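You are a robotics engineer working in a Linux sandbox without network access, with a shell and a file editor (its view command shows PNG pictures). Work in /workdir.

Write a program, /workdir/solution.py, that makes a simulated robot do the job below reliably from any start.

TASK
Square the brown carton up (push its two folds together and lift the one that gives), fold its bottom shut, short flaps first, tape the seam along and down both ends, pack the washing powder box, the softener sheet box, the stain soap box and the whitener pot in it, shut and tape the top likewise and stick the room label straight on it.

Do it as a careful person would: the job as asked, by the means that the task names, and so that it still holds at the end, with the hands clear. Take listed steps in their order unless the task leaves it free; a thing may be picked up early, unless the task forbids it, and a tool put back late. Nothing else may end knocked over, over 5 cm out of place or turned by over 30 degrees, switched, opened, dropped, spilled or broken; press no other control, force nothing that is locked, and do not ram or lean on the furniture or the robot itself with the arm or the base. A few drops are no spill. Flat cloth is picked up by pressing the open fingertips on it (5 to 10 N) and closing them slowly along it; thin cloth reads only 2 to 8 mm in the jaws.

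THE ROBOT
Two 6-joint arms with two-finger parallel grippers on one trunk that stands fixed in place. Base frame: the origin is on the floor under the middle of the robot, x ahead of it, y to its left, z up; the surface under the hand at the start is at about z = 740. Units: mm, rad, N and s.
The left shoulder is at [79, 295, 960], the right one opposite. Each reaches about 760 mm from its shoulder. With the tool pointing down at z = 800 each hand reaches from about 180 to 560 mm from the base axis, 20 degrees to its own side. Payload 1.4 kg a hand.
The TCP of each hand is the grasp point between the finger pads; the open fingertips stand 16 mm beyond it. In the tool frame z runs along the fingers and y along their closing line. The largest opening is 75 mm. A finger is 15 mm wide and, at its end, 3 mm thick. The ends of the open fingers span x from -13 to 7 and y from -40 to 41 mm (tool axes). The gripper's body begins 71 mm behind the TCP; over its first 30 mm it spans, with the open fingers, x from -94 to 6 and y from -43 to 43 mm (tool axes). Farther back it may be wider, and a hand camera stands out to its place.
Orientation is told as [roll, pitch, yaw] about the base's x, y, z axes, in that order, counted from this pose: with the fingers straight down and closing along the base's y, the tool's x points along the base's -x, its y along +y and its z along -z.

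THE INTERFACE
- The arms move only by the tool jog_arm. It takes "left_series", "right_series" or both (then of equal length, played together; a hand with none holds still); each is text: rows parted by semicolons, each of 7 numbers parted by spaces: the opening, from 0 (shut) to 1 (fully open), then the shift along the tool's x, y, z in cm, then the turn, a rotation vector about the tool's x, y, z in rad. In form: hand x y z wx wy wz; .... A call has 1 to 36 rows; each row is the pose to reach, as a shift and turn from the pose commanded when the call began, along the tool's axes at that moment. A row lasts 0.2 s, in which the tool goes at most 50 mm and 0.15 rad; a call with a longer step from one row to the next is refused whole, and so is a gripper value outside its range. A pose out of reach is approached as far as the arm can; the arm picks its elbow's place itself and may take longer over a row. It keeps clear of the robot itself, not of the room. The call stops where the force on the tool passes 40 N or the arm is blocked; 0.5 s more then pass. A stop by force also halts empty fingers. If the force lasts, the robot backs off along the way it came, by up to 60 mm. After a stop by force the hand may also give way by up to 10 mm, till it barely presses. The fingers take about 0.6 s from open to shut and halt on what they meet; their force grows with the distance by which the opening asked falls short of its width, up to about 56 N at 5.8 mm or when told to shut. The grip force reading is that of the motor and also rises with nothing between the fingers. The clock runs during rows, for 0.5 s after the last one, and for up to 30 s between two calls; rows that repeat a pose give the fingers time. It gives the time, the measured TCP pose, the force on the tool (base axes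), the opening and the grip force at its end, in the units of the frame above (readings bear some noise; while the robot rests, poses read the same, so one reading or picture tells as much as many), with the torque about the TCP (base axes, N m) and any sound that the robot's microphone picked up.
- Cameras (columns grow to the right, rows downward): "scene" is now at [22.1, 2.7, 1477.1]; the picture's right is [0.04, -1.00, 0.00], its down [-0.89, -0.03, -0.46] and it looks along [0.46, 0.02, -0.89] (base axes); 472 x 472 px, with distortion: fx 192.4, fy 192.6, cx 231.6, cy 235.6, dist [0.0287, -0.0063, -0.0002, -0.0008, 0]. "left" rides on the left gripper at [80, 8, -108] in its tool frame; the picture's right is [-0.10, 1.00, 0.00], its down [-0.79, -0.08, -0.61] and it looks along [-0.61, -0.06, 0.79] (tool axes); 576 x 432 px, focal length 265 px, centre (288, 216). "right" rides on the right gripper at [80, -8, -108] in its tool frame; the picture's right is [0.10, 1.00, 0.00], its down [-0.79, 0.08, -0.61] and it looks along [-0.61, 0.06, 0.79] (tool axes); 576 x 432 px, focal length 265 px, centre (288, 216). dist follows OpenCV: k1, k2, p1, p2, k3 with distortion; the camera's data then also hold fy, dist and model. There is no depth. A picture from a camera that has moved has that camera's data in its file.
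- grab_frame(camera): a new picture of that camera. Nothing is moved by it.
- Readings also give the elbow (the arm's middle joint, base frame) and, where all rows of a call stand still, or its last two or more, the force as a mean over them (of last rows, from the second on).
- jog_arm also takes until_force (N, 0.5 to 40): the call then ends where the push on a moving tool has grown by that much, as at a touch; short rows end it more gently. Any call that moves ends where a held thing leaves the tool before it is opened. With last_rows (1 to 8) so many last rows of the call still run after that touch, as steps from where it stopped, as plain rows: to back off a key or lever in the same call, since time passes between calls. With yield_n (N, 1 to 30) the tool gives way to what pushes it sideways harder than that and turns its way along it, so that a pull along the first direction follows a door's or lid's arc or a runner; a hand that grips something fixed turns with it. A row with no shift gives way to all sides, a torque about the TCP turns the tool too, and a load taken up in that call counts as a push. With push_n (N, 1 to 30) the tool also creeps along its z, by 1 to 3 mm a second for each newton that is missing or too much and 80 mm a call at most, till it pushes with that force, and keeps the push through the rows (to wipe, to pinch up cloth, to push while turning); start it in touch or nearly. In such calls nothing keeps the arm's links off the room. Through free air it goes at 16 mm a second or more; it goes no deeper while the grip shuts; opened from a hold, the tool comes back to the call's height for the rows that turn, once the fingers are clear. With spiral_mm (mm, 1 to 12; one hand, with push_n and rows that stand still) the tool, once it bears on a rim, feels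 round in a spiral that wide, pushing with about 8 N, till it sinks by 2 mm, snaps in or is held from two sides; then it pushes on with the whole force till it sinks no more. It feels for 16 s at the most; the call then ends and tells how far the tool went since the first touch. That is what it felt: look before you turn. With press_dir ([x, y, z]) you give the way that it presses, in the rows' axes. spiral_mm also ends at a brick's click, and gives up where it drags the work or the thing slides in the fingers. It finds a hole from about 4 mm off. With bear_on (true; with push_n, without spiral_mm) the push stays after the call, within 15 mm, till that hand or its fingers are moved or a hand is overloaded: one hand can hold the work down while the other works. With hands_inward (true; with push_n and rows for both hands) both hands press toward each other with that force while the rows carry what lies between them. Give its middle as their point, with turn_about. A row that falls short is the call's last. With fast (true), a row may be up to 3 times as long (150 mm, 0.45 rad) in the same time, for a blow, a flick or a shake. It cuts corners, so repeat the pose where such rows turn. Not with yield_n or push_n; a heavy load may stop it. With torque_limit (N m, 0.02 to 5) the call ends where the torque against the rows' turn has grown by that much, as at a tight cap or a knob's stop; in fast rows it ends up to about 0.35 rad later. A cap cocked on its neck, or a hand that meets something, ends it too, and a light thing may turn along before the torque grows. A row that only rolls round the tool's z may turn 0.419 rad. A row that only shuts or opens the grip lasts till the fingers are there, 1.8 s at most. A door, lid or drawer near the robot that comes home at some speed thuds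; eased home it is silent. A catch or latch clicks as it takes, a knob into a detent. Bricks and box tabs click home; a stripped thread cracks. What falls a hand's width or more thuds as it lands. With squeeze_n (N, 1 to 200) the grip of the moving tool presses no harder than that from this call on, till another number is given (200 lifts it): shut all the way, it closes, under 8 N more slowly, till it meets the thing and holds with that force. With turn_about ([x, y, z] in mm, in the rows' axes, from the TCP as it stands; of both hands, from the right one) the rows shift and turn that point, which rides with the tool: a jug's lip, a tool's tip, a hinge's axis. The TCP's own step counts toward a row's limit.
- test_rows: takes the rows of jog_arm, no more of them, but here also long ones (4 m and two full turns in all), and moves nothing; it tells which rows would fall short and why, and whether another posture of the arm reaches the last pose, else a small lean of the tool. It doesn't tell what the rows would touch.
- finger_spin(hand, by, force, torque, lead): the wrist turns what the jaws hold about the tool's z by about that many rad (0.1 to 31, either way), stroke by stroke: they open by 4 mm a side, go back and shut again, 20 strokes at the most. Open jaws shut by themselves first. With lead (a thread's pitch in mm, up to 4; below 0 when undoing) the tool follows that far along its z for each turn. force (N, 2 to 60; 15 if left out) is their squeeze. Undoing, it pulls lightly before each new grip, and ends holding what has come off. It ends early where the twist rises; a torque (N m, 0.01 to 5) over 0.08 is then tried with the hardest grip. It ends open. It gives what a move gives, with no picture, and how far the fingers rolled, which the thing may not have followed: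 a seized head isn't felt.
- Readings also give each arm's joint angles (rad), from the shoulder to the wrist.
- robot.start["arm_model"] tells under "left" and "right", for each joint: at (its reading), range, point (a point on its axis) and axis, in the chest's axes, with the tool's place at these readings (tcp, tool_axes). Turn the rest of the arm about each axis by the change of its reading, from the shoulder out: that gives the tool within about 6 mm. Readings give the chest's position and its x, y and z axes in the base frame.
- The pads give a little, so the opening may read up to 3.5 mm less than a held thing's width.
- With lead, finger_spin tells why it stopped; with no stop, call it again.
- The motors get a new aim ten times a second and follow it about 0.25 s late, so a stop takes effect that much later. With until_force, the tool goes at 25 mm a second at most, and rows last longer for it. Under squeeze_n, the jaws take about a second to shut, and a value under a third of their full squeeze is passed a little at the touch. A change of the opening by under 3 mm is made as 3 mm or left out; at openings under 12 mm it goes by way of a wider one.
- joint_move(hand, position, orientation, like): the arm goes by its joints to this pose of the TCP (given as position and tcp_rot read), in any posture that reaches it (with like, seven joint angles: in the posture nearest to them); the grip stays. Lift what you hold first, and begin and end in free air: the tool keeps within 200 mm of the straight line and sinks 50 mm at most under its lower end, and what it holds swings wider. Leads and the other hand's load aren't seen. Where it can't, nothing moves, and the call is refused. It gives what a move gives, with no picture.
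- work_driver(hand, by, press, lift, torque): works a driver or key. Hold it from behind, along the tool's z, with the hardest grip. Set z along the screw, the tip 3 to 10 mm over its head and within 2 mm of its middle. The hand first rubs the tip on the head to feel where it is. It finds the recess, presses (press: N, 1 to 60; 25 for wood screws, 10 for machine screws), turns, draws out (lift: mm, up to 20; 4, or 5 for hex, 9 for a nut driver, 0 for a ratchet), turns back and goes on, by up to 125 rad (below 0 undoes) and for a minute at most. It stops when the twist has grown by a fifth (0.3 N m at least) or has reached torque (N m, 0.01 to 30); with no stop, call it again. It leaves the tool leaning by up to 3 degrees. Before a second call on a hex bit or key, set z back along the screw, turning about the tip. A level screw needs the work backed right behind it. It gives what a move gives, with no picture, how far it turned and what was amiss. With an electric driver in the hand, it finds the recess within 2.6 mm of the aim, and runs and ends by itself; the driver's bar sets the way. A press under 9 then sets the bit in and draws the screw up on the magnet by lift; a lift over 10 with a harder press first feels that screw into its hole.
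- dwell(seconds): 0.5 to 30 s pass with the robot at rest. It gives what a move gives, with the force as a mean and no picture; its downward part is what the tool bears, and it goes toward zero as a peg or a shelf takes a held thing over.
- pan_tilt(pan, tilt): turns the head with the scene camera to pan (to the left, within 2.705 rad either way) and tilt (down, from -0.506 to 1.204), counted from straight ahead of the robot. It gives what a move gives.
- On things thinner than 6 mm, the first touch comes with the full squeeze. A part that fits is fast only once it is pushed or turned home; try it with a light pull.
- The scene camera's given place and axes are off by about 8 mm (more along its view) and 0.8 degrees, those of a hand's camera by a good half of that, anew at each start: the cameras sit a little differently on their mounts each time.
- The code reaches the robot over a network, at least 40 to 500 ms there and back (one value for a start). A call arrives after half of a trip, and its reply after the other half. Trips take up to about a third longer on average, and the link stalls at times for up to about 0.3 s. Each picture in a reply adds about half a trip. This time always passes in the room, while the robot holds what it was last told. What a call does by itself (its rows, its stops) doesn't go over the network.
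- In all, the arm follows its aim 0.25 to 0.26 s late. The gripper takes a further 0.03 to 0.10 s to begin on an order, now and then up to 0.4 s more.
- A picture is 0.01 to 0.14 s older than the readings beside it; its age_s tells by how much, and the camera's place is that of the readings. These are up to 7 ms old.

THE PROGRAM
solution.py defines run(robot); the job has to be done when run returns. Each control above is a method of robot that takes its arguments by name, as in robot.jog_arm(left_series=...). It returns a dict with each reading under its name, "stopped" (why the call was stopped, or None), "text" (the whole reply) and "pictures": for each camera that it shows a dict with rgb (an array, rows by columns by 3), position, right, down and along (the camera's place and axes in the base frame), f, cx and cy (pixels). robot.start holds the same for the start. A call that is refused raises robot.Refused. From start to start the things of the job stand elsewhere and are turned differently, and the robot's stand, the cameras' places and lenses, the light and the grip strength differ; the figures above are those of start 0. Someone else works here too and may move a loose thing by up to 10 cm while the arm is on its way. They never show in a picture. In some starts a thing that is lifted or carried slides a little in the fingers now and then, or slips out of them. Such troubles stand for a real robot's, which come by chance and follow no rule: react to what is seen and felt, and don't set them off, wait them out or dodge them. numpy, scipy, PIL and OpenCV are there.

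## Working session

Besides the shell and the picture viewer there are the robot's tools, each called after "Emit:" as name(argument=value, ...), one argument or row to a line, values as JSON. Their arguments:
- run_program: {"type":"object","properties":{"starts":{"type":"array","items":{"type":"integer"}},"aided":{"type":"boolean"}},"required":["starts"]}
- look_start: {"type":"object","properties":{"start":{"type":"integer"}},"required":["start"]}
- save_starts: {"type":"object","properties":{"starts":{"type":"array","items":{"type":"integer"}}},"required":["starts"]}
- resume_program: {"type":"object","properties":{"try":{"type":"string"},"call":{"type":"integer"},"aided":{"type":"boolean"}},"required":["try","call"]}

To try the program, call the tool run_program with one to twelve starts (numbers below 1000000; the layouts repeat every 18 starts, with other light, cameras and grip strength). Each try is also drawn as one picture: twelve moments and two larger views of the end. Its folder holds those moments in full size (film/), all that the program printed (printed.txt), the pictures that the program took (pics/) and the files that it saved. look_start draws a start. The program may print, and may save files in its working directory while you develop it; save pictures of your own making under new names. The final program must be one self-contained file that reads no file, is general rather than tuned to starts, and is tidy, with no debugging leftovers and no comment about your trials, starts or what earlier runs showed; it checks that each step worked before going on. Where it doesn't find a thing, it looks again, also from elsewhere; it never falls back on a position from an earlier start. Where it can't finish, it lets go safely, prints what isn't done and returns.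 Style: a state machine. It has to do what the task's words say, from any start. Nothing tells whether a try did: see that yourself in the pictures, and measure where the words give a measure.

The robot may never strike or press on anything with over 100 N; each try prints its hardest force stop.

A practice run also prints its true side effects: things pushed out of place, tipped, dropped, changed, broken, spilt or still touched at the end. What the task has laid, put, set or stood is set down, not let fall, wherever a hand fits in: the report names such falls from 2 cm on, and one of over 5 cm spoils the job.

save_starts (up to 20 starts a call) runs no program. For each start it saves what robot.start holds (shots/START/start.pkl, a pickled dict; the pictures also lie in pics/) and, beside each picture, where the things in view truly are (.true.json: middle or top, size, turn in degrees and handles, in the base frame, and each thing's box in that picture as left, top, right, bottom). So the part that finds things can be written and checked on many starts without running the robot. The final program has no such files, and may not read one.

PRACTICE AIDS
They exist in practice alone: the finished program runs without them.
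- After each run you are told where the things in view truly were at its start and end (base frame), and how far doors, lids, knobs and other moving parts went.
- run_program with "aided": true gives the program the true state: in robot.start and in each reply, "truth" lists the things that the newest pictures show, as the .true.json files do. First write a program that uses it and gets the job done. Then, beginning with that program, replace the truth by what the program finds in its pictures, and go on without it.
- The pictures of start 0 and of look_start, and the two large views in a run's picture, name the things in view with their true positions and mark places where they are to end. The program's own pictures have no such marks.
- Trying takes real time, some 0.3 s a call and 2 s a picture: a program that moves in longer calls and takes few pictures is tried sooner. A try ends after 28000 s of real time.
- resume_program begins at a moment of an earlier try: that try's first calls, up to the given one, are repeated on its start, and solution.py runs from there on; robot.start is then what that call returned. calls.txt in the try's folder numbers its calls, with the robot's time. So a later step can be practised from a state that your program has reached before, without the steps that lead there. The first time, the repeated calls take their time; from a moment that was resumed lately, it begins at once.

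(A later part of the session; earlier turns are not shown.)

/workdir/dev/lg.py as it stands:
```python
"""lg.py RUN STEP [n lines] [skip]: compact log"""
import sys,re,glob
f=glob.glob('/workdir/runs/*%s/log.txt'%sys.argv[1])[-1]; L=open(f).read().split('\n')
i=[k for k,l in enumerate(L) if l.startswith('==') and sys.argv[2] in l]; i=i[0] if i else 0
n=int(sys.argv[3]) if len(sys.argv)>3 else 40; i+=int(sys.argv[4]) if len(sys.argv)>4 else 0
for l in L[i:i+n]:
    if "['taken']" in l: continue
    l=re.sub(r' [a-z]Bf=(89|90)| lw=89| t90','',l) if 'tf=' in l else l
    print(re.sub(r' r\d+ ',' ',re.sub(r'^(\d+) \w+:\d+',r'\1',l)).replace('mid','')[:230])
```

```bash
cd /workdir && python dev/lg.py 113_start4 fold_short_top_flaps 60 12| cut -c1-185; python dev/lg.py 113_start4 fold_long_top_flaps 30 | cut -c1-185
```

```text
394 l[326,62,824] e[2,0,-1] w75 F6 r[524,-19,885] e[5,0,4] w3 F4 (403,-15,790) y-16 ltf=85 rtf=-6
395 l[325,62,815] e[-1,1,-4] w64 F6 r[524,-20,885] e[6,-1,5] w3 F7 (403,-15,790) y-16 ltf=97 rtf=-6
396 l[322,64,813] e[-8,4,-9] w51 F6 r[524,-20,885] e[7,-1,5] w3 F8 (403,-15,790) y-16 ltf=105 rtf=-6
397 l[322,65,814] e[-13,7,-12] w54 F7 r[524,-19,885] e[8,-2,5] w3 F10 (403,-15,790) y-16 ltf=102 rtf=-6
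398 dwell  (403,-15,790) y-16 ltf=102 rtf=-6
399 r[522,-21,883] e[-2,-1,-3] w30 F6 (403,-15,790) y-16 ltf=102 rtf=-5
400 r[522,-84,927] e[8,-4,-1] w30 F3 (403,-15,790) y-16 ltf=102 rtf=-5
401 r[534,-68,902] e[-2,0,2] w14 F10 (403,-15,790) y-16 ltf=102 rtf=-5
402 r[527,-68,897] e[7,-3,-3] w14 F10 l[323,66,815] e[-8,6,-10] w54 F7 (403,-15,790) y-16 ltf=103
403 r[505,-65,894] e[6,-6,-7] w13 F12 l[325,65,816] e[-6,5,-9] w54 F5 (402,-15,790) y-16 ltf=101 rtf=15
404 r[487,-62,887] e[3,-8,-10] w13 F11 l[325,65,816] e[-4,5,-8] w54 F4 (401,-16,790) y-17 ltf=101 rtf=28
405 r[477,-61,892] e[3,-9,0] w13 F8 l[324,66,816] e[-3,6,-7] w54 F5 (397,-18,790) y-19 ltf=101 rtf=29
406 r[473,-56,884] e[4,-5,6] w13 F8 l[323,65,815] e[-3,6,-7] w54 F6 (396,-18,790) y-19 ltf=101 rtf=37
407 r[482,-57,870] e[6,3,9] w25 F8 l[322,65,815] e[-4,6,-6] w54 F6 (395,-18,790) y-19 ltf=101 rtf=46
408 r[490,-63,857] e[10,6,14] w55 F10 l[319,66,814] e[-6,6,-7] w54 F6 (392,-19,790) y-21 ltf=102 rtf=68
409 r[494,-66,832] e[16,7,12] w75 F7 l[317,66,812] e[-10,7,-9] w54 F5 (390,-19,790) y-21 ltf=104 rtf=112
410 r[498,-69,821] e[19,8,16] w75 F8 l[318,66,812] e[-12,7,-11] w54 F5 (390,-19,790) y-21 ltf=105 rtf=132
411 r[483,-75,801] e[10,3,5] w55 F7 l[318,66,813] e[-14,8,-12] w54 F6 (393,-21,790) y-20 ltf=105 rtf=138
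412 r[482,-74,803] e[4,2,3] w40 F9 l[322,67,813] e[-13,9,-13] w54 F8 (394,-21,790) y-20 ltf=104 rtf=141
  # 413 ['stopped in row 2 (right hand): the held thing left the tool; the commanded pose is now the measured one']
414 r[486,-76,807] e[1,-1,6] w24 F11 l[321,68,813] e[-13,11,-13] w54 F7 (391,-20,790) y-20 ltf=105 rtf=155
415 r[487,-75,808] e[-2,-2,7] w24 F11 l[321,68,813] e[-14,12,-15] w54 F9 (392,-19,790) y-20 ltf=104 rtf=154
416 dwell  (392,-19,790) y-20 ltf=104 rtf=154
417 l[323,66,816] e[3,3,0] w75 F7 r[487,-71,816] e[-5,0,0] w74 F5 (393,-19,790) y-20 ltf=93 rtf=123
418 l[346,45,914] e[4,6,-4] w75 F5 r[466,-52,937] e[-3,-5,-9] w74 F8 (393,-19,790) y-20 ltf=61 rtf=93
419 joint_move  
420 joint_move  
   fit see_carto:1232 [-17.   21.2 -17.9   0. ] 73 / 85 F(431,76,790) L(297,74,790) y-34 ltf=61 rtf=93
   seen [387.6  17.6 792. ] yaw -33.5 corner 90.0 [58,90,0,0] wash[403,45,763]y-37t0 soft[364,-13,760]y-33t0 stai[371,-13,786]y56t0 whit[402,46,799]y-5t0
== 422 fold_long_top_flaps clock 761
423 l[349,113,931] e[-2,0,-4] w75 F4 r[294,-52,899] e[-3,0,-3] w2 F4 (389,11,790) y-34 ltf=61 rtf=93
424 l[356,110,871] e[-6,5,-9] w75 F4 (389,11,790) y-34 ltf=61 rtf=93
425 l[356,110,852] e[-7,4,-10] w75 F6 (389,11,790) y-34 ltf=70 rtf=93
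426 l[359,109,837] e[-10,7,-15] w75 F6 (389,11,790) y-34 ltf=95 rtf=93
427 l[358,109,826] e[-13,10,-19] w75 F10 (390,11,790) y-34 ltf=111 rtf=93
428 l[356,108,824] e[-14,17,-25] w54 F4 (390,11,790) y-34 ltf=113 rtf=93
429 r[307,-34,894] e[-2,-2,-4] w2 F6 l[356,106,824] e[-13,12,-21] w54 F7 (390,11,790) y-34 ltf=113 rtf=93
430 r[316,-24,896] e[-1,-2,-4] w2 F7 l[353,105,823] e[-16,9,-22] w54 F6 (390,11,790) y-34 ltf=113 rtf=93
431 r[322,-14,897] e[-1,-4,-2] w2 F10 l[353,104,824] e[-18,6,-23] w54 F8 (390,12,790) y-34 btf=11 ltf=113 rtf=93
432 r[323,-9,879] e[-7,-9,-15] w2 F12 l[357,108,824] e[-17,8,-23] w54 F7 (394,18,790) y-35 btf=13 ltf=112 rtf=93
433 r[320,-11,853] e[-20,-25,-38] w2 F13 l[359,112,824] e[-14,12,-23] w54 F5 (398,23,790) y-34 btf=6 ltf=112 rtf=93
TROUBLE something is in the way of a hand

== 422 fold_long_top_flaps clock 761
423 l[349,113,931] e[-2,0,-4] w75 F4 r[294,-52,899] e[-3,0,-3] w2 F4 (389,11,790) y-34 ltf=61 rtf=93
424 l[356,110,871] e[-6,5,-9] w75 F4 (389,11,790) y-34 ltf=61 rtf=93
425 l[356,110,852] e[-7,4,-10] w75 F6 (389,11,790) y-34 ltf=70 rtf=93
426 l[359,109,837] e[-10,7,-15] w75 F6 (389,11,790) y-34 ltf=95 rtf=93
427 l[358,109,826] e[-13,10,-19] w75 F10 (390,11,790) y-34 ltf=111 rtf=93
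428 l[356,108,824] e[-14,17,-25] w54 F4 (390,11,790) y-34 ltf=113 rtf=93
429 r[307,-34,894] e[-2,-2,-4] w2 F6 l[356,106,824] e[-13,12,-21] w54 F7 (390,11,790) y-34 ltf=113 rtf=93
430 r[316,-24,896] e[-1,-2,-4] w2 F7 l[353,105,823] e[-16,9,-22] w54 F6 (390,11,790) y-34 ltf=113 rtf=93
431 r[322,-14,897] e[-1,-4,-2] w2 F10 l[353,104,824] e[-18,6,-23] w54 F8 (390,12,790) y-34 btf=11 ltf=113 rtf=93
432 r[323,-9,879] e[-7,-9,-15] w2 F12 l[357,108,824] e[-17,8,-23] w54 F7 (394,18,790) y-35 btf=13 ltf=112 rtf=93
433 r[320,-11,853] e[-20,-25,-38] w2 F13 l[359,112,824] e[-14,12,-23] w54 F5 (398,23,790) y-34 btf=6 ltf=112 rtf=93
TROUBLE something is in the way of a hand
```

```bash
cd /workdir && wc src/*.py && cat src/a_core.py src/c_rig.py
```

```text
  301  1498 10876 src/a_core.py
  383  2179 16828 src/b_see.py
  227  1246 11301 src/c_rig.py
  480  3130 26171 src/d_job.py
  255  1293 11920 src/e_tape.py
   81   507  4326 src/f_turn.py
  170   974  9154 src/g_pack.py
   25    82   987 src/y_recover.py
    6    13   101 src/z_run.py
 1928 10922 91664 total
"""Square, fold, tape, pack, shut, tape and label a carton with two arms.

Lengths are in mm, forces in N, joint angles in rad and all other angles in degrees.
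"""
import copy
import itertools
from collections import Counter
from dataclasses import dataclass, field, replace

import cv2
import numpy as np
from scipy.ndimage import gaussian_filter1d, map_coordinates


class Trouble(Exception):
    """A step did not do what it should."""


# ---------------------------------------------------------------- geometry

def vec(*values):
    return np.array(values, float)


def unit(v):
    return np.asarray(v, float) / np.linalg.norm(v)


def norm(v):
    return float(np.linalg.norm(v))


def ramp(value, start, end):
    """0 up to start, 1 from end on, linear between."""
    return min(1.0, max(0.0, (value - start) / (end - start)))


def wrap(degrees, period=360):
    return (degrees + period / 2) % period - period / 2


def cos(degrees):
    return np.cos(np.radians(degrees))


def sin(degrees):
    return np.sin(np.radians(degrees))


def heading(v):
    return float(np.degrees(np.arctan2(v[1], v[0])))


def rx(a):
    c, s = cos(a), sin(a)
    return np.array([[1, 0, 0], [0, c, -s], [0, s, c]])


def ry(a):
    c, s = cos(a), sin(a)
    return np.array([[c, 0, s], [0, 1, 0], [-s, 0, c]])


def rz(a):
    c, s = cos(a), sin(a)
    return np.array([[c, -s, 0], [s, c, 0], [0, 0, 1]])


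def from_rotvec(w):
    return cv2.Rodrigues(np.asarray(w, float))[0]


def to_rotvec(R):
    return cv2.Rodrigues(np.ascontiguousarray(R))[0].ravel()


def frame(z, x):
    """Axes with the given z and an x as near to the given one as can be."""
    z = unit(z)
    x = unit(x - z * (x @ z))
    return np.column_stack([x, np.cross(z, x), z])


def grid(*axes):
    return np.array(list(itertools.product(*axes)), float)


EX, EY, UP = np.eye(3)
LEVEL = np.eye(3)
DOWN = np.diag([-1.0, 1.0, -1.0])
TABLE = 740.0


def tool(roll=0, pitch=0, yaw=0):
    return rz(yaw) @ ry(pitch) @ rx(roll) @ DOWN


def pointing(azimuth, dip, roll=0):
    """Tool axes with the fingers towards azimuth and dip below level; roll 0 has the camera below."""
    return rz(azimuth) @ ry(dip - 90) @ DOWN @ rz(roll)


# ---------------------------------------------------------------- arms

JOINT_LOW = vec(-2.58, -1.535, 0.035, -1.535, 0.035, -2.059)
JOINT_HIGH = vec(3.019, 2.059, 3.054, 1.535, 3.106, 2.059)
STIFFNESS = vec(80, 80, 80, 11, 11, 11)
FRICTION = vec(7, 17, 18, 18, 17, 19) / 1000
PLAY = vec(3, 1, 0, 0, 2, 2.7) / 1000
UPPER_ARM, FOREARM, FOREARM_RISE, WRIST_DROP = 264, 245, 60, 74
WRIST_TO_TCP = vec(44, 0, 166.3)
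TIP = vec(0, 0, 16)
OPEN, CLOSED, PINCH = 75.0, 1.5, 0.0


def finger(gap, side=1):
    """The end of one finger's pad in the tool frame."""
    return vec(0, side * gap / 2, 16)


def chain(side, q):
    """The joints' places and axes, the TCP and the tool's axes at joint angles q."""
    a = np.degrees(q)
    swing = rz(-side * a[0])
    base = vec(60, 300 * side, 960)
    shoulder = base + 20 * swing[:, 0]
    elbow = shoulder + swing @ ry(a[1]) @ vec(0, 0, UPPER_ARM)
    fore = elbow + swing @ ry(a[1] + a[2] - 90) @ vec(FOREARM, 0, FOREARM_RISE)
    link = swing @ ry(a[1] + a[2] + a[3] - 180)
    wrist = fore - WRIST_DROP * link[:, 2]
    hand = link @ rx(side * (a[4] - 90))
    R = hand @ rz(side * a[5]) @ DOWN
    places = np.array([base, shoulder, elbow, fore, wrist, wrist])
    axes = np.array([-side * UP, swing[:, 1], swing[:, 1], swing[:, 1], side * link[:, 0], side * hand[:, 2]])
    return places, axes, wrist + R @ WRIST_TO_TCP, R


def joints_for(side, p, R):
    """Joint angles for a tool pose, and how far they stay from their limits."""
    wrist = p - R @ WRIST_TO_TCP - vec(60, 300 * side, 960)
    swing = heading(wrist)
    local = rz(-swing) @ R
    tilt = np.arcsin(np.clip(local[1, 2], -1, 1))
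    pitch = np.arctan2(-local[0, 2], -local[2, 2])
    rest = (ry(np.degrees(pitch)) @ rx(np.degrees(tilt))).T @ local @ DOWN
    out = np.hypot(wrist[0], wrist[1]) - 20 + WRIST_DROP * np.sin(pitch)
    up = wrist[2] + WRIST_DROP * np.cos(pitch)
    span, lower = np.hypot(out, up), np.hypot(FOREARM, FOREARM_RISE)
    bend = np.arccos(np.clip((span ** 2 - UPPER_ARM ** 2 - lower ** 2) / (2 * UPPER_ARM * lower), -1, 1))
    shoulder = np.arctan2(out, up) - np.arctan2(lower * np.sin(bend), UPPER_ARM + lower * np.cos(bend))
    elbow = bend - np.arctan2(FOREARM, FOREARM_RISE)
    q = vec(-side * np.radians(swing), shoulder, elbow + np.pi / 2, pitch - shoulder - elbow + np.pi / 2,
            side * tilt + np.pi / 2, side * np.arctan2(rest[1, 0], rest[0, 0]))
    return q, min((q - JOINT_LOW).min(), (JOINT_HIGH - q).min(), (UPPER_ARM + lower - span) / 60)


@dataclass
class Aim:
    """A pose of the TCP, an opening (None keeps it) and the force and torque that the hand exerts."""
    p: np.ndarray
    R: np.ndarray
    gap: float = None
    load: np.ndarray = field(default_factory=lambda: np.zeros(6))

    def at(self, point):
        return self.p + self.R @ point

    def shifted(self, by, **changes):
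        return replace(self, p=self.p + by, **changes)

    def slack(self, **changes):
        return replace(self, load=np.zeros(6), **changes)

    def carry(self, local):
        """A pose that is given in this one's frame."""
        return Aim(self.at(local.p), self.R @ local.R, local.gap)

    def inverse(self):
        return Aim(-self.p @ self.R, self.R.T)

    def towards(self, other, t):
        R = self.R @ from_rotvec(to_rotvec(self.R.T @ other.R) * t)
        return Aim(self.p + (other.p - self.p) * t, R, other.gap, self.load + (other.load - self.load) * t)


def put(place, R, gap=None, force=(0, 0, 0), point=TIP):
    """The aim that has a point of the tool at a place, pushing there with a force."""
    lever = R @ point
    return Aim(place - lever, R, gap, np.r_[force, np.cross(lever / 1000, force)])


class Arm:
    """One arm: its calibration, and the commands that make its soft joints go where they should."""

    def __init__(self, name, side, reading):
        self.name, self.side = name, side
        self.offset, self.mount = np.zeros(6), np.zeros(6)
        self.friction = FRICTION.copy()
        self.way = np.zeros(6)
        self.extra = np.zeros(3)
        self.carry()
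        self.read(reading)
        self.start_afresh(self.width)

    def carry(self, points=np.zeros((0, 3)), weight=0.0, weight_at=np.zeros(3), work_point=None):
        """Note what the hand holds, in the tool's frame."""
        self.carried, self.weight, self.weight_at, self.work_point = points, weight, weight_at, work_point

    def read(self, reading):
        self.q = np.delete(reading[self.name + '_joint angles'], 2)
        self.told = vec(*reading[self.name + '_position']), vec(*reading[self.name + '_tcp_rot'])
        self.width = reading[self.name + '_grip_width']
        self.force = vec(*reading[self.name + '_wrist_force'])

    def start_afresh(self, gap):
        """Take the pose that is read as the one that is commanded."""
        self.sent = self.told[0], tool(*np.degrees(self.told[1]))
        self.aim = replace(self.now(), gap=gap)
        self.turned_at = self.q + self.offset

    def now(self):
        _, _, p, R = chain(self.side, self.q + self.offset - PLAY * self.way)
        return Aim(p, R, self.width)

    def command(self, aim):
        """The pose to ask for so that the hand truly gets to the aim, against load and friction."""
        q = joints_for(self.side, aim.p, aim.R)[0]
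        places, axes, _, _ = chain(self.side, q)
        moments = (np.cross(aim.p - places, aim.load[:3]) / 1000 + aim.load[3:]
                   + np.cross(aim.at(self.weight_at) - places, self.weight * UP) / 1000)
        q = q + (axes * moments).sum(1) / STIFFNESS
        gone = q - self.turned_at
        moved = (gone * self.way > 0) | (np.abs(gone) > 0.003)
        self.way = np.where(moved, np.sign(gone), self.way)
        self.turned_at = np.where(moved, q, self.turned_at)
        q = q - self.offset + (0.9 * self.friction + PLAY) * self.way
        return chain(self.side, np.clip(q, JOINT_LOW + 0.005, JOINT_HIGH - 0.005))[2:]

    def camera(self):
        return vec(80, 8 * self.side, -108)

    def hand_parts(self, aim):
        """Convex sets of points that enclose the fingers, the body, the wrist and the camera."""
        half = (self.width if aim.gap is None else aim.gap) / 2
        parts = [FINGER * (1, s, 1) + (0, s * half, 0) for s in (1, -1)]
        parts += [BODY, WRIST, CAMERA_BOX + self.camera()]
        if len(self.carried):
            parts.append(self.carried)
        return [aim.p + part @ aim.R.T for part in parts]

    def link_balls(self, aim):
        q = joints_for(self.side, aim.p, aim.R)[0]
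        places = chain(self.side, q)[0]
        return np.vstack([np.column_stack([np.linspace(places[i], places[i + 1], 7), np.full(7, radius)])
                          for i, radius in ((1, 42), (2, 36), (3, 36))])

    def balls(self, aim):
        """The arm as balls: x, y, z and radius. The part at the shoulder is left out."""
        hand = np.vstack(self.hand_parts(aim))
        return np.vstack([self.link_balls(aim)[3:], np.column_stack([hand, np.zeros(len(hand))])])

    def room(self, aim, blocks):
        """How freely the arm holds an aim: the least of its clearances and joint margins, in mm."""
        balls = self.balls(aim)
        gaps = [(block.distance(balls[:, :3]) - balls[:, 3]).min() for block in blocks]
        return min([150 * joints_for(self.side, aim.p, aim.R)[1]] + gaps)


FINGER = np.array([(x, y, z) for z in (16, 5, -12, -30, -55, -71) for k in [min(1, (16 - z) / 71)]
                   for x in (7, -3 - 27 * k, -13 - 52 * k) for y in (0, 3 + 22 * k)])
BODY = grid((-94, -44, 6), (-43, 0, 43), (-101, -86, -71))
WRIST = np.array([(-44 + 33 * cos(a), 33 * sin(a), z) for a in range(0, 360, 45) for z in (-120, -145, -170, -195)])
CAMERA_BOX = np.vstack([grid((-15, 15), (-15, 15), (-28, 0)) @ ry(-38).T, [(-25, 0, -10), (-50, 0, -17)]])


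@dataclass
class Block:
    """A box that the arms keep away from."""
    centre: np.ndarray
    R: np.ndarray
    half: np.ndarray

    @staticmethod
    def between(low, high):
        low, high = vec(*low), vec(*high)
        return Block((low + high) / 2, LEVEL, (high - low) / 2)

    def distance(self, points):
        d = np.abs((points - self.centre) @ self.R) - self.half
        return np.linalg.norm(np.maximum(d, 0), axis=1) + np.minimum(d.max(1), 0)


PLATFORM = Block.between((-300, -430, 600), (152, 430, 892))
MAST = Block.between((-85, -35, 890), (5, 35, 1600))
TABLE_TOP = Block.between((0, -900, 600), (1200, 900, TABLE))
LOW_THINGS = Block.between((0, -900, 600), (1200, 900, TABLE + 75))


def ball_gap(a, b):
    return (np.linalg.norm(a[:, None, :3] - b[None, :, :3], axis=2) - a[:, None, 3] - b[None, :, 3]).min()


# ---------------------------------------------------------------- the robot

ROW_SHIFT, ROW_TURN, ROWS_PER_CALL = 48.0, 0.145, 36
HEAD_TILT = 1.1
ARM_MARGIN = 35


class Rig:
    """Moves both arms in true coordinates and takes pictures with the true camera poses."""

    def __init__(self, robot):
        self.robot = robot
        self.left, self.right = Arm('left', 1, robot.start), Arm('right', -1, robot.start)
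        self.arms = {'left': self.left, 'right': self.right}
        self.scene_error = np.zeros(6)
        self.whites = {}
        self.fixed = [PLATFORM, MAST]
        self.heard = Counter()
        self.unsure = set()
        self.settings = {}

    def call(self, control, **arguments):
        try:
            reply = getattr(self.robot, control)(**arguments)
        except self.robot.Refused as refusal:
            raise Trouble(f'{control} was refused: {refusal}')
        if 'left_position' in reply:
            for arm in self.arms.values():
                arm.read(reply)
        for line in reply['text'].split('\n'):
            if line.startswith('heard'):
                self.heard.update(line.replace(',', ' ').split()[1:])
        return reply

    def wait(self, seconds):
        self.call('dwell', seconds=seconds)

    def move(self, pace=40, rows=1, hold=1, **aims):
        """Go straight from aim to aim, by at most pace mm a row and in at least so many rows for each."""
        aims = {name: way if isinstance(way, list) else [way] for name, way in aims.items()}
        last = {name: self.arms[name].aim for name in aims}
        for name in aims:
            self.arms[name].extra = np.zeros(3)
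        steps = []
        for targets in zip(*aims.values()):
            targets = {name: replace(aim, gap=last[name].gap) if aim.gap is None else aim
                       for name, aim in zip(aims, targets)}
            count = max([rows] + [int(np.ceil(max(norm(aim.p - last[name].p) / pace,
                                                  norm(to_rotvec(last[name].R.T @ aim.R)) / 0.12)))
                                  for name, aim in targets.items()])
            steps += [{name: last[name].towards(aim, (k + 1) / count) for name, aim in targets.items()}
                      for k in range(count)]
            last = targets
        self.play(steps + steps[-1:] * hold)

    def play(self, steps):
        """Send steps, each a dict of aims, as rows."""
        for step in steps:
            for name, aim in step.items():
                if joints_for(self.arms[name].side, aim.p, aim.R)[1] < -0.12:
                    raise Trouble(f'the {name} hand cannot reach {np.round(aim.p)}')
        for _ in range(8):
            steps = self.send(steps)
            if not steps:
                return
        raise Trouble('the arms keep stopping')

    def send(self, steps):
        """Play steps and give back those that are left after a harmless stop."""
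        arms = [self.arms[name] for name in steps[0]]
        rows, last = [], [Aim(*arm.sent) for arm in arms]
        for index, step in enumerate(steps):
            poses = [Aim(*arm.command(step[arm.name]), step[arm.name].gap) for arm in arms]
            count = int(max(max(norm(b.p - a.p) / ROW_SHIFT, norm(to_rotvec(a.R.T @ b.R)) / ROW_TURN)
                            for a, b in zip(last, poses))) + 1
            rows += [(index, [a.towards(b, (k + 1) / count) for a, b in zip(last, poses)]) for k in range(count)]
            last = poses
        for first in range(0, len(rows), ROWS_PER_CALL):
            part = rows[first:first + ROWS_PER_CALL]
            series = {}
            for i, arm in enumerate(arms):
                p, R = arm.sent
                series[arm.name + '_series'] = '; '.join(
                    ' '.join(f'{value:.5f}' for value in (min(1, poses[i].gap / OPEN), *((poses[i].p - p) @ R / 10),
                                                          *to_rotvec(R.T @ poses[i].R))) for _, poses in part)
            reply = self.call('jog_arm', **series, **self.settings)
            self.settings = {}
            for arm, pose in zip(arms, part[-1][1]):
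                arm.sent, arm.aim = (pose.p, pose.R), steps[part[-1][0]][arm.name]
            if 'out of reach' in reply['text']:
                self.unsure.update(arm.name for arm in arms)
            if reply['stopped']:
                for arm in arms:
                    arm.start_afresh(arm.aim.gap)
                    self.unsure.add(arm.name)
                if 'left the tool' not in reply['text']:
                    raise Trouble(f'the arm was stopped: {reply["stopped"]}')
                row = int(reply['text'].split('stopped in row ')[1].split()[0].strip(':;,'))
                return steps[part[min(row, len(part)) - 1][0]:]
        return []

    def grip(self, arm, force=200):
        """Shut a hand where it is, with no more than that force from now on."""
        self.settings = dict(squeeze_n=force)
        self.move(rows=6, **{arm.name: replace(arm.aim, gap=PINCH)})

    def track(self, point=TIP, rows=2, pressing=False, **aims):
        """Go to aims, making up for the distance by which a point of each hand has lagged; gives the worst lag.

        A hand that is pressing lags along its force for a good reason.
        """
        extras = {name: self.arms[name].extra for name in aims}
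        self.move(rows=rows, hold=0, **{name: aim.shifted(extras[name]) for name, aim in aims.items()})
        worst = 0
        for name, aim in aims.items():
            arm, force = self.arms[name], aim.load[:3]
            spot = point if arm.work_point is None else arm.work_point
            lag = aim.at(spot) - arm.now().at(spot)
            if pressing and force.any():
                lag -= unit(force) * (lag @ unit(force))
            arm.extra = np.clip(extras[name] + 0.6 * lag, -30, 30)
            worst = max(worst, norm(lag))
        return worst

    def follow(self, repeats=0, point=TIP, rows=2, pressing=False, **aims):
        """Track aims one after another, and the last one a few times more if the hands are not there."""
        stations = list(zip(*aims.values()))
        for index, targets in enumerate(stations + stations[-1:] * repeats):
            lag = self.track(point, rows, pressing, **dict(zip(aims, targets)))
            if lag > 32:
                raise Trouble('something is in the way of a hand')
            if lag < 3 and index >= len(stations) - 1:
                break

    def resync(self, arm):
        """Make sure which pose the robot takes as commanded."""
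        self.call('joint_move', hand=arm.name, position=arm.told[0].tolist(), orientation=arm.told[1].tolist(),
                  like=np.insert(arm.q, 2, 0).tolist())
        self.unsure.discard(arm.name)

    def route(self, arm, stations, count):
        """Aims along straight lines in joint angles."""
        angles = np.array([joints_for(arm.side, aim.p, aim.R)[0] for aim in stations])
        way = np.r_[0, np.cumsum(np.abs(np.diff(angles, axis=0) * (2.5, 2.5, 2, 1, 1, 1)).max(1) + 1e-6)]
        count = count or max(2, int(way[-1] / 0.11) + 1)
        return [Aim(*chain(arm.side, vec(*(np.interp(s, way, column) for column in angles.T)))[2:], stations[-1].gap)
                for s in np.linspace(0, way[-1], count + 1)[1:]]

    def plan(self, goals, blocks):
        """Routes that keep clear of the blocks and of the other arm, and by how much they fall short of that."""
        blocks = self.fixed + blocks
        starts = {name: arm.aim.slack() for name, arm in self.arms.items()}

        def rooms(step):
            poses = {**starts, **step}
            apart = ball_gap(*(self.arms[name].balls(poses[name]) for name in poses)) - ARM_MARGIN
            return [apart] + [self.arms[name].room(aim, blocks) for name, aim in step.items()]

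        needed = np.minimum(25, np.minimum(rooms({name: starts[name] for name in goals}), rooms(goals)) - 4)
        best = None
        for rise, fall, aside in ((0, 0, 0), (70, 0, 0), (0, 70, 0), (70, 70, 0), (60, 60, 110), (140, 140, 0),
                                  (120, 120, 200), (0, 120, 200), (120, 0, 200)):
            stations = {}
            for name, goal in goals.items():
                out = EY * self.arms[name].side * aside
                stations[name] = [starts[name], starts[name].shifted(UP * rise + out * (rise > 0)),
                                  goal.shifted(UP * fall + out * (fall > 0)), goal]
            count = max(len(self.route(self.arms[name], way, 0)) for name, way in stations.items())
            routes = {name: self.route(self.arms[name], way, count) for name, way in stations.items()}
            spare = min((rooms(dict(zip(routes, step))) - needed).min() for step in zip(*routes.values()))
            if best is None or spare > best[0]:
                best = spare, routes
            if spare >= 0:
                break
        return best

    def travel(self, blocks, **goals):
        """Bring hands through free air to their goals."""
        for name in self.unsure & set(goals):
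            arm = self.arms[name]
            arm.start_afresh(arm.aim.gap)
            self.resync(arm)
        spare, routes = self.plan(goals, blocks)
        if spare < -12 and len(goals) > 1:
            for name in sorted(goals, key=lambda n: -self.plan({n: goals[n]}, blocks)[0]):
                self.travel(blocks, **{name: goals[name]})
        elif spare < -20:
            raise Trouble(f'no free way for the {list(goals)[0]} hand')
        else:
            self.move(pace=45, **routes)

    def snap(self, camera):
        """A picture as the robot gives it, with the robot's own parts marked."""
        view = View(self.call('grab_frame', camera=camera)['pictures'][camera])
        if camera == 'scene':
            seen = view.nudged(self.scene_error)
        else:
            arm = self.arms[camera]
            _, _, p, R = chain(arm.side, arm.q)
            view.angles = arm.q - PLAY * arm.way
            view.mounted = (view.position - p) @ R, R.T @ view.axes
            seen = self.hand_view(arm, view, arm.offset, arm.mount)
        solids = [grid(np.linspace(-100, 150, 6), np.linspace(-425, 425, 30), (860, 890))]
        for arm in self.arms.values():
            now = arm.now()
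            solids += arm.hand_parts(now)[:4 if arm.name == camera else 5]
            for link in arm.link_balls(now).reshape(3, 7, 4)[:0 if arm.name == camera else 3]:
                solids.append((link[:, None, :3] + link[:, None, 3:] * grid(*[(-0.8, 0.8)] * 3)).reshape(-1, 3))
        seen.hide(solids, 2 if camera == 'scene' else 6)
        seen.white = self.whites.get(camera, seen.white)
        return seen

    @staticmethod
    def hand_view(arm, view, offset, mount):
        _, _, p, R = chain(arm.side, view.angles + offset)
        return view.posed(p + R @ view.mounted[0], R @ view.mounted[1]).nudged(mount)

    @staticmethod
    def looking(arm, target, R, distance, angle=17):
        """The aim that shows a target to the hand's camera, clear of the fingers."""
        return put(target, R, OPEN, point=arm.camera() + distance * vec(-sin(angle), 0, cos(angle)))

    def parked(self, name):
        side = self.arms[name].side
        return Aim(vec(230, 480 * side, 1000), tool(0, 0, 40 * side))
```

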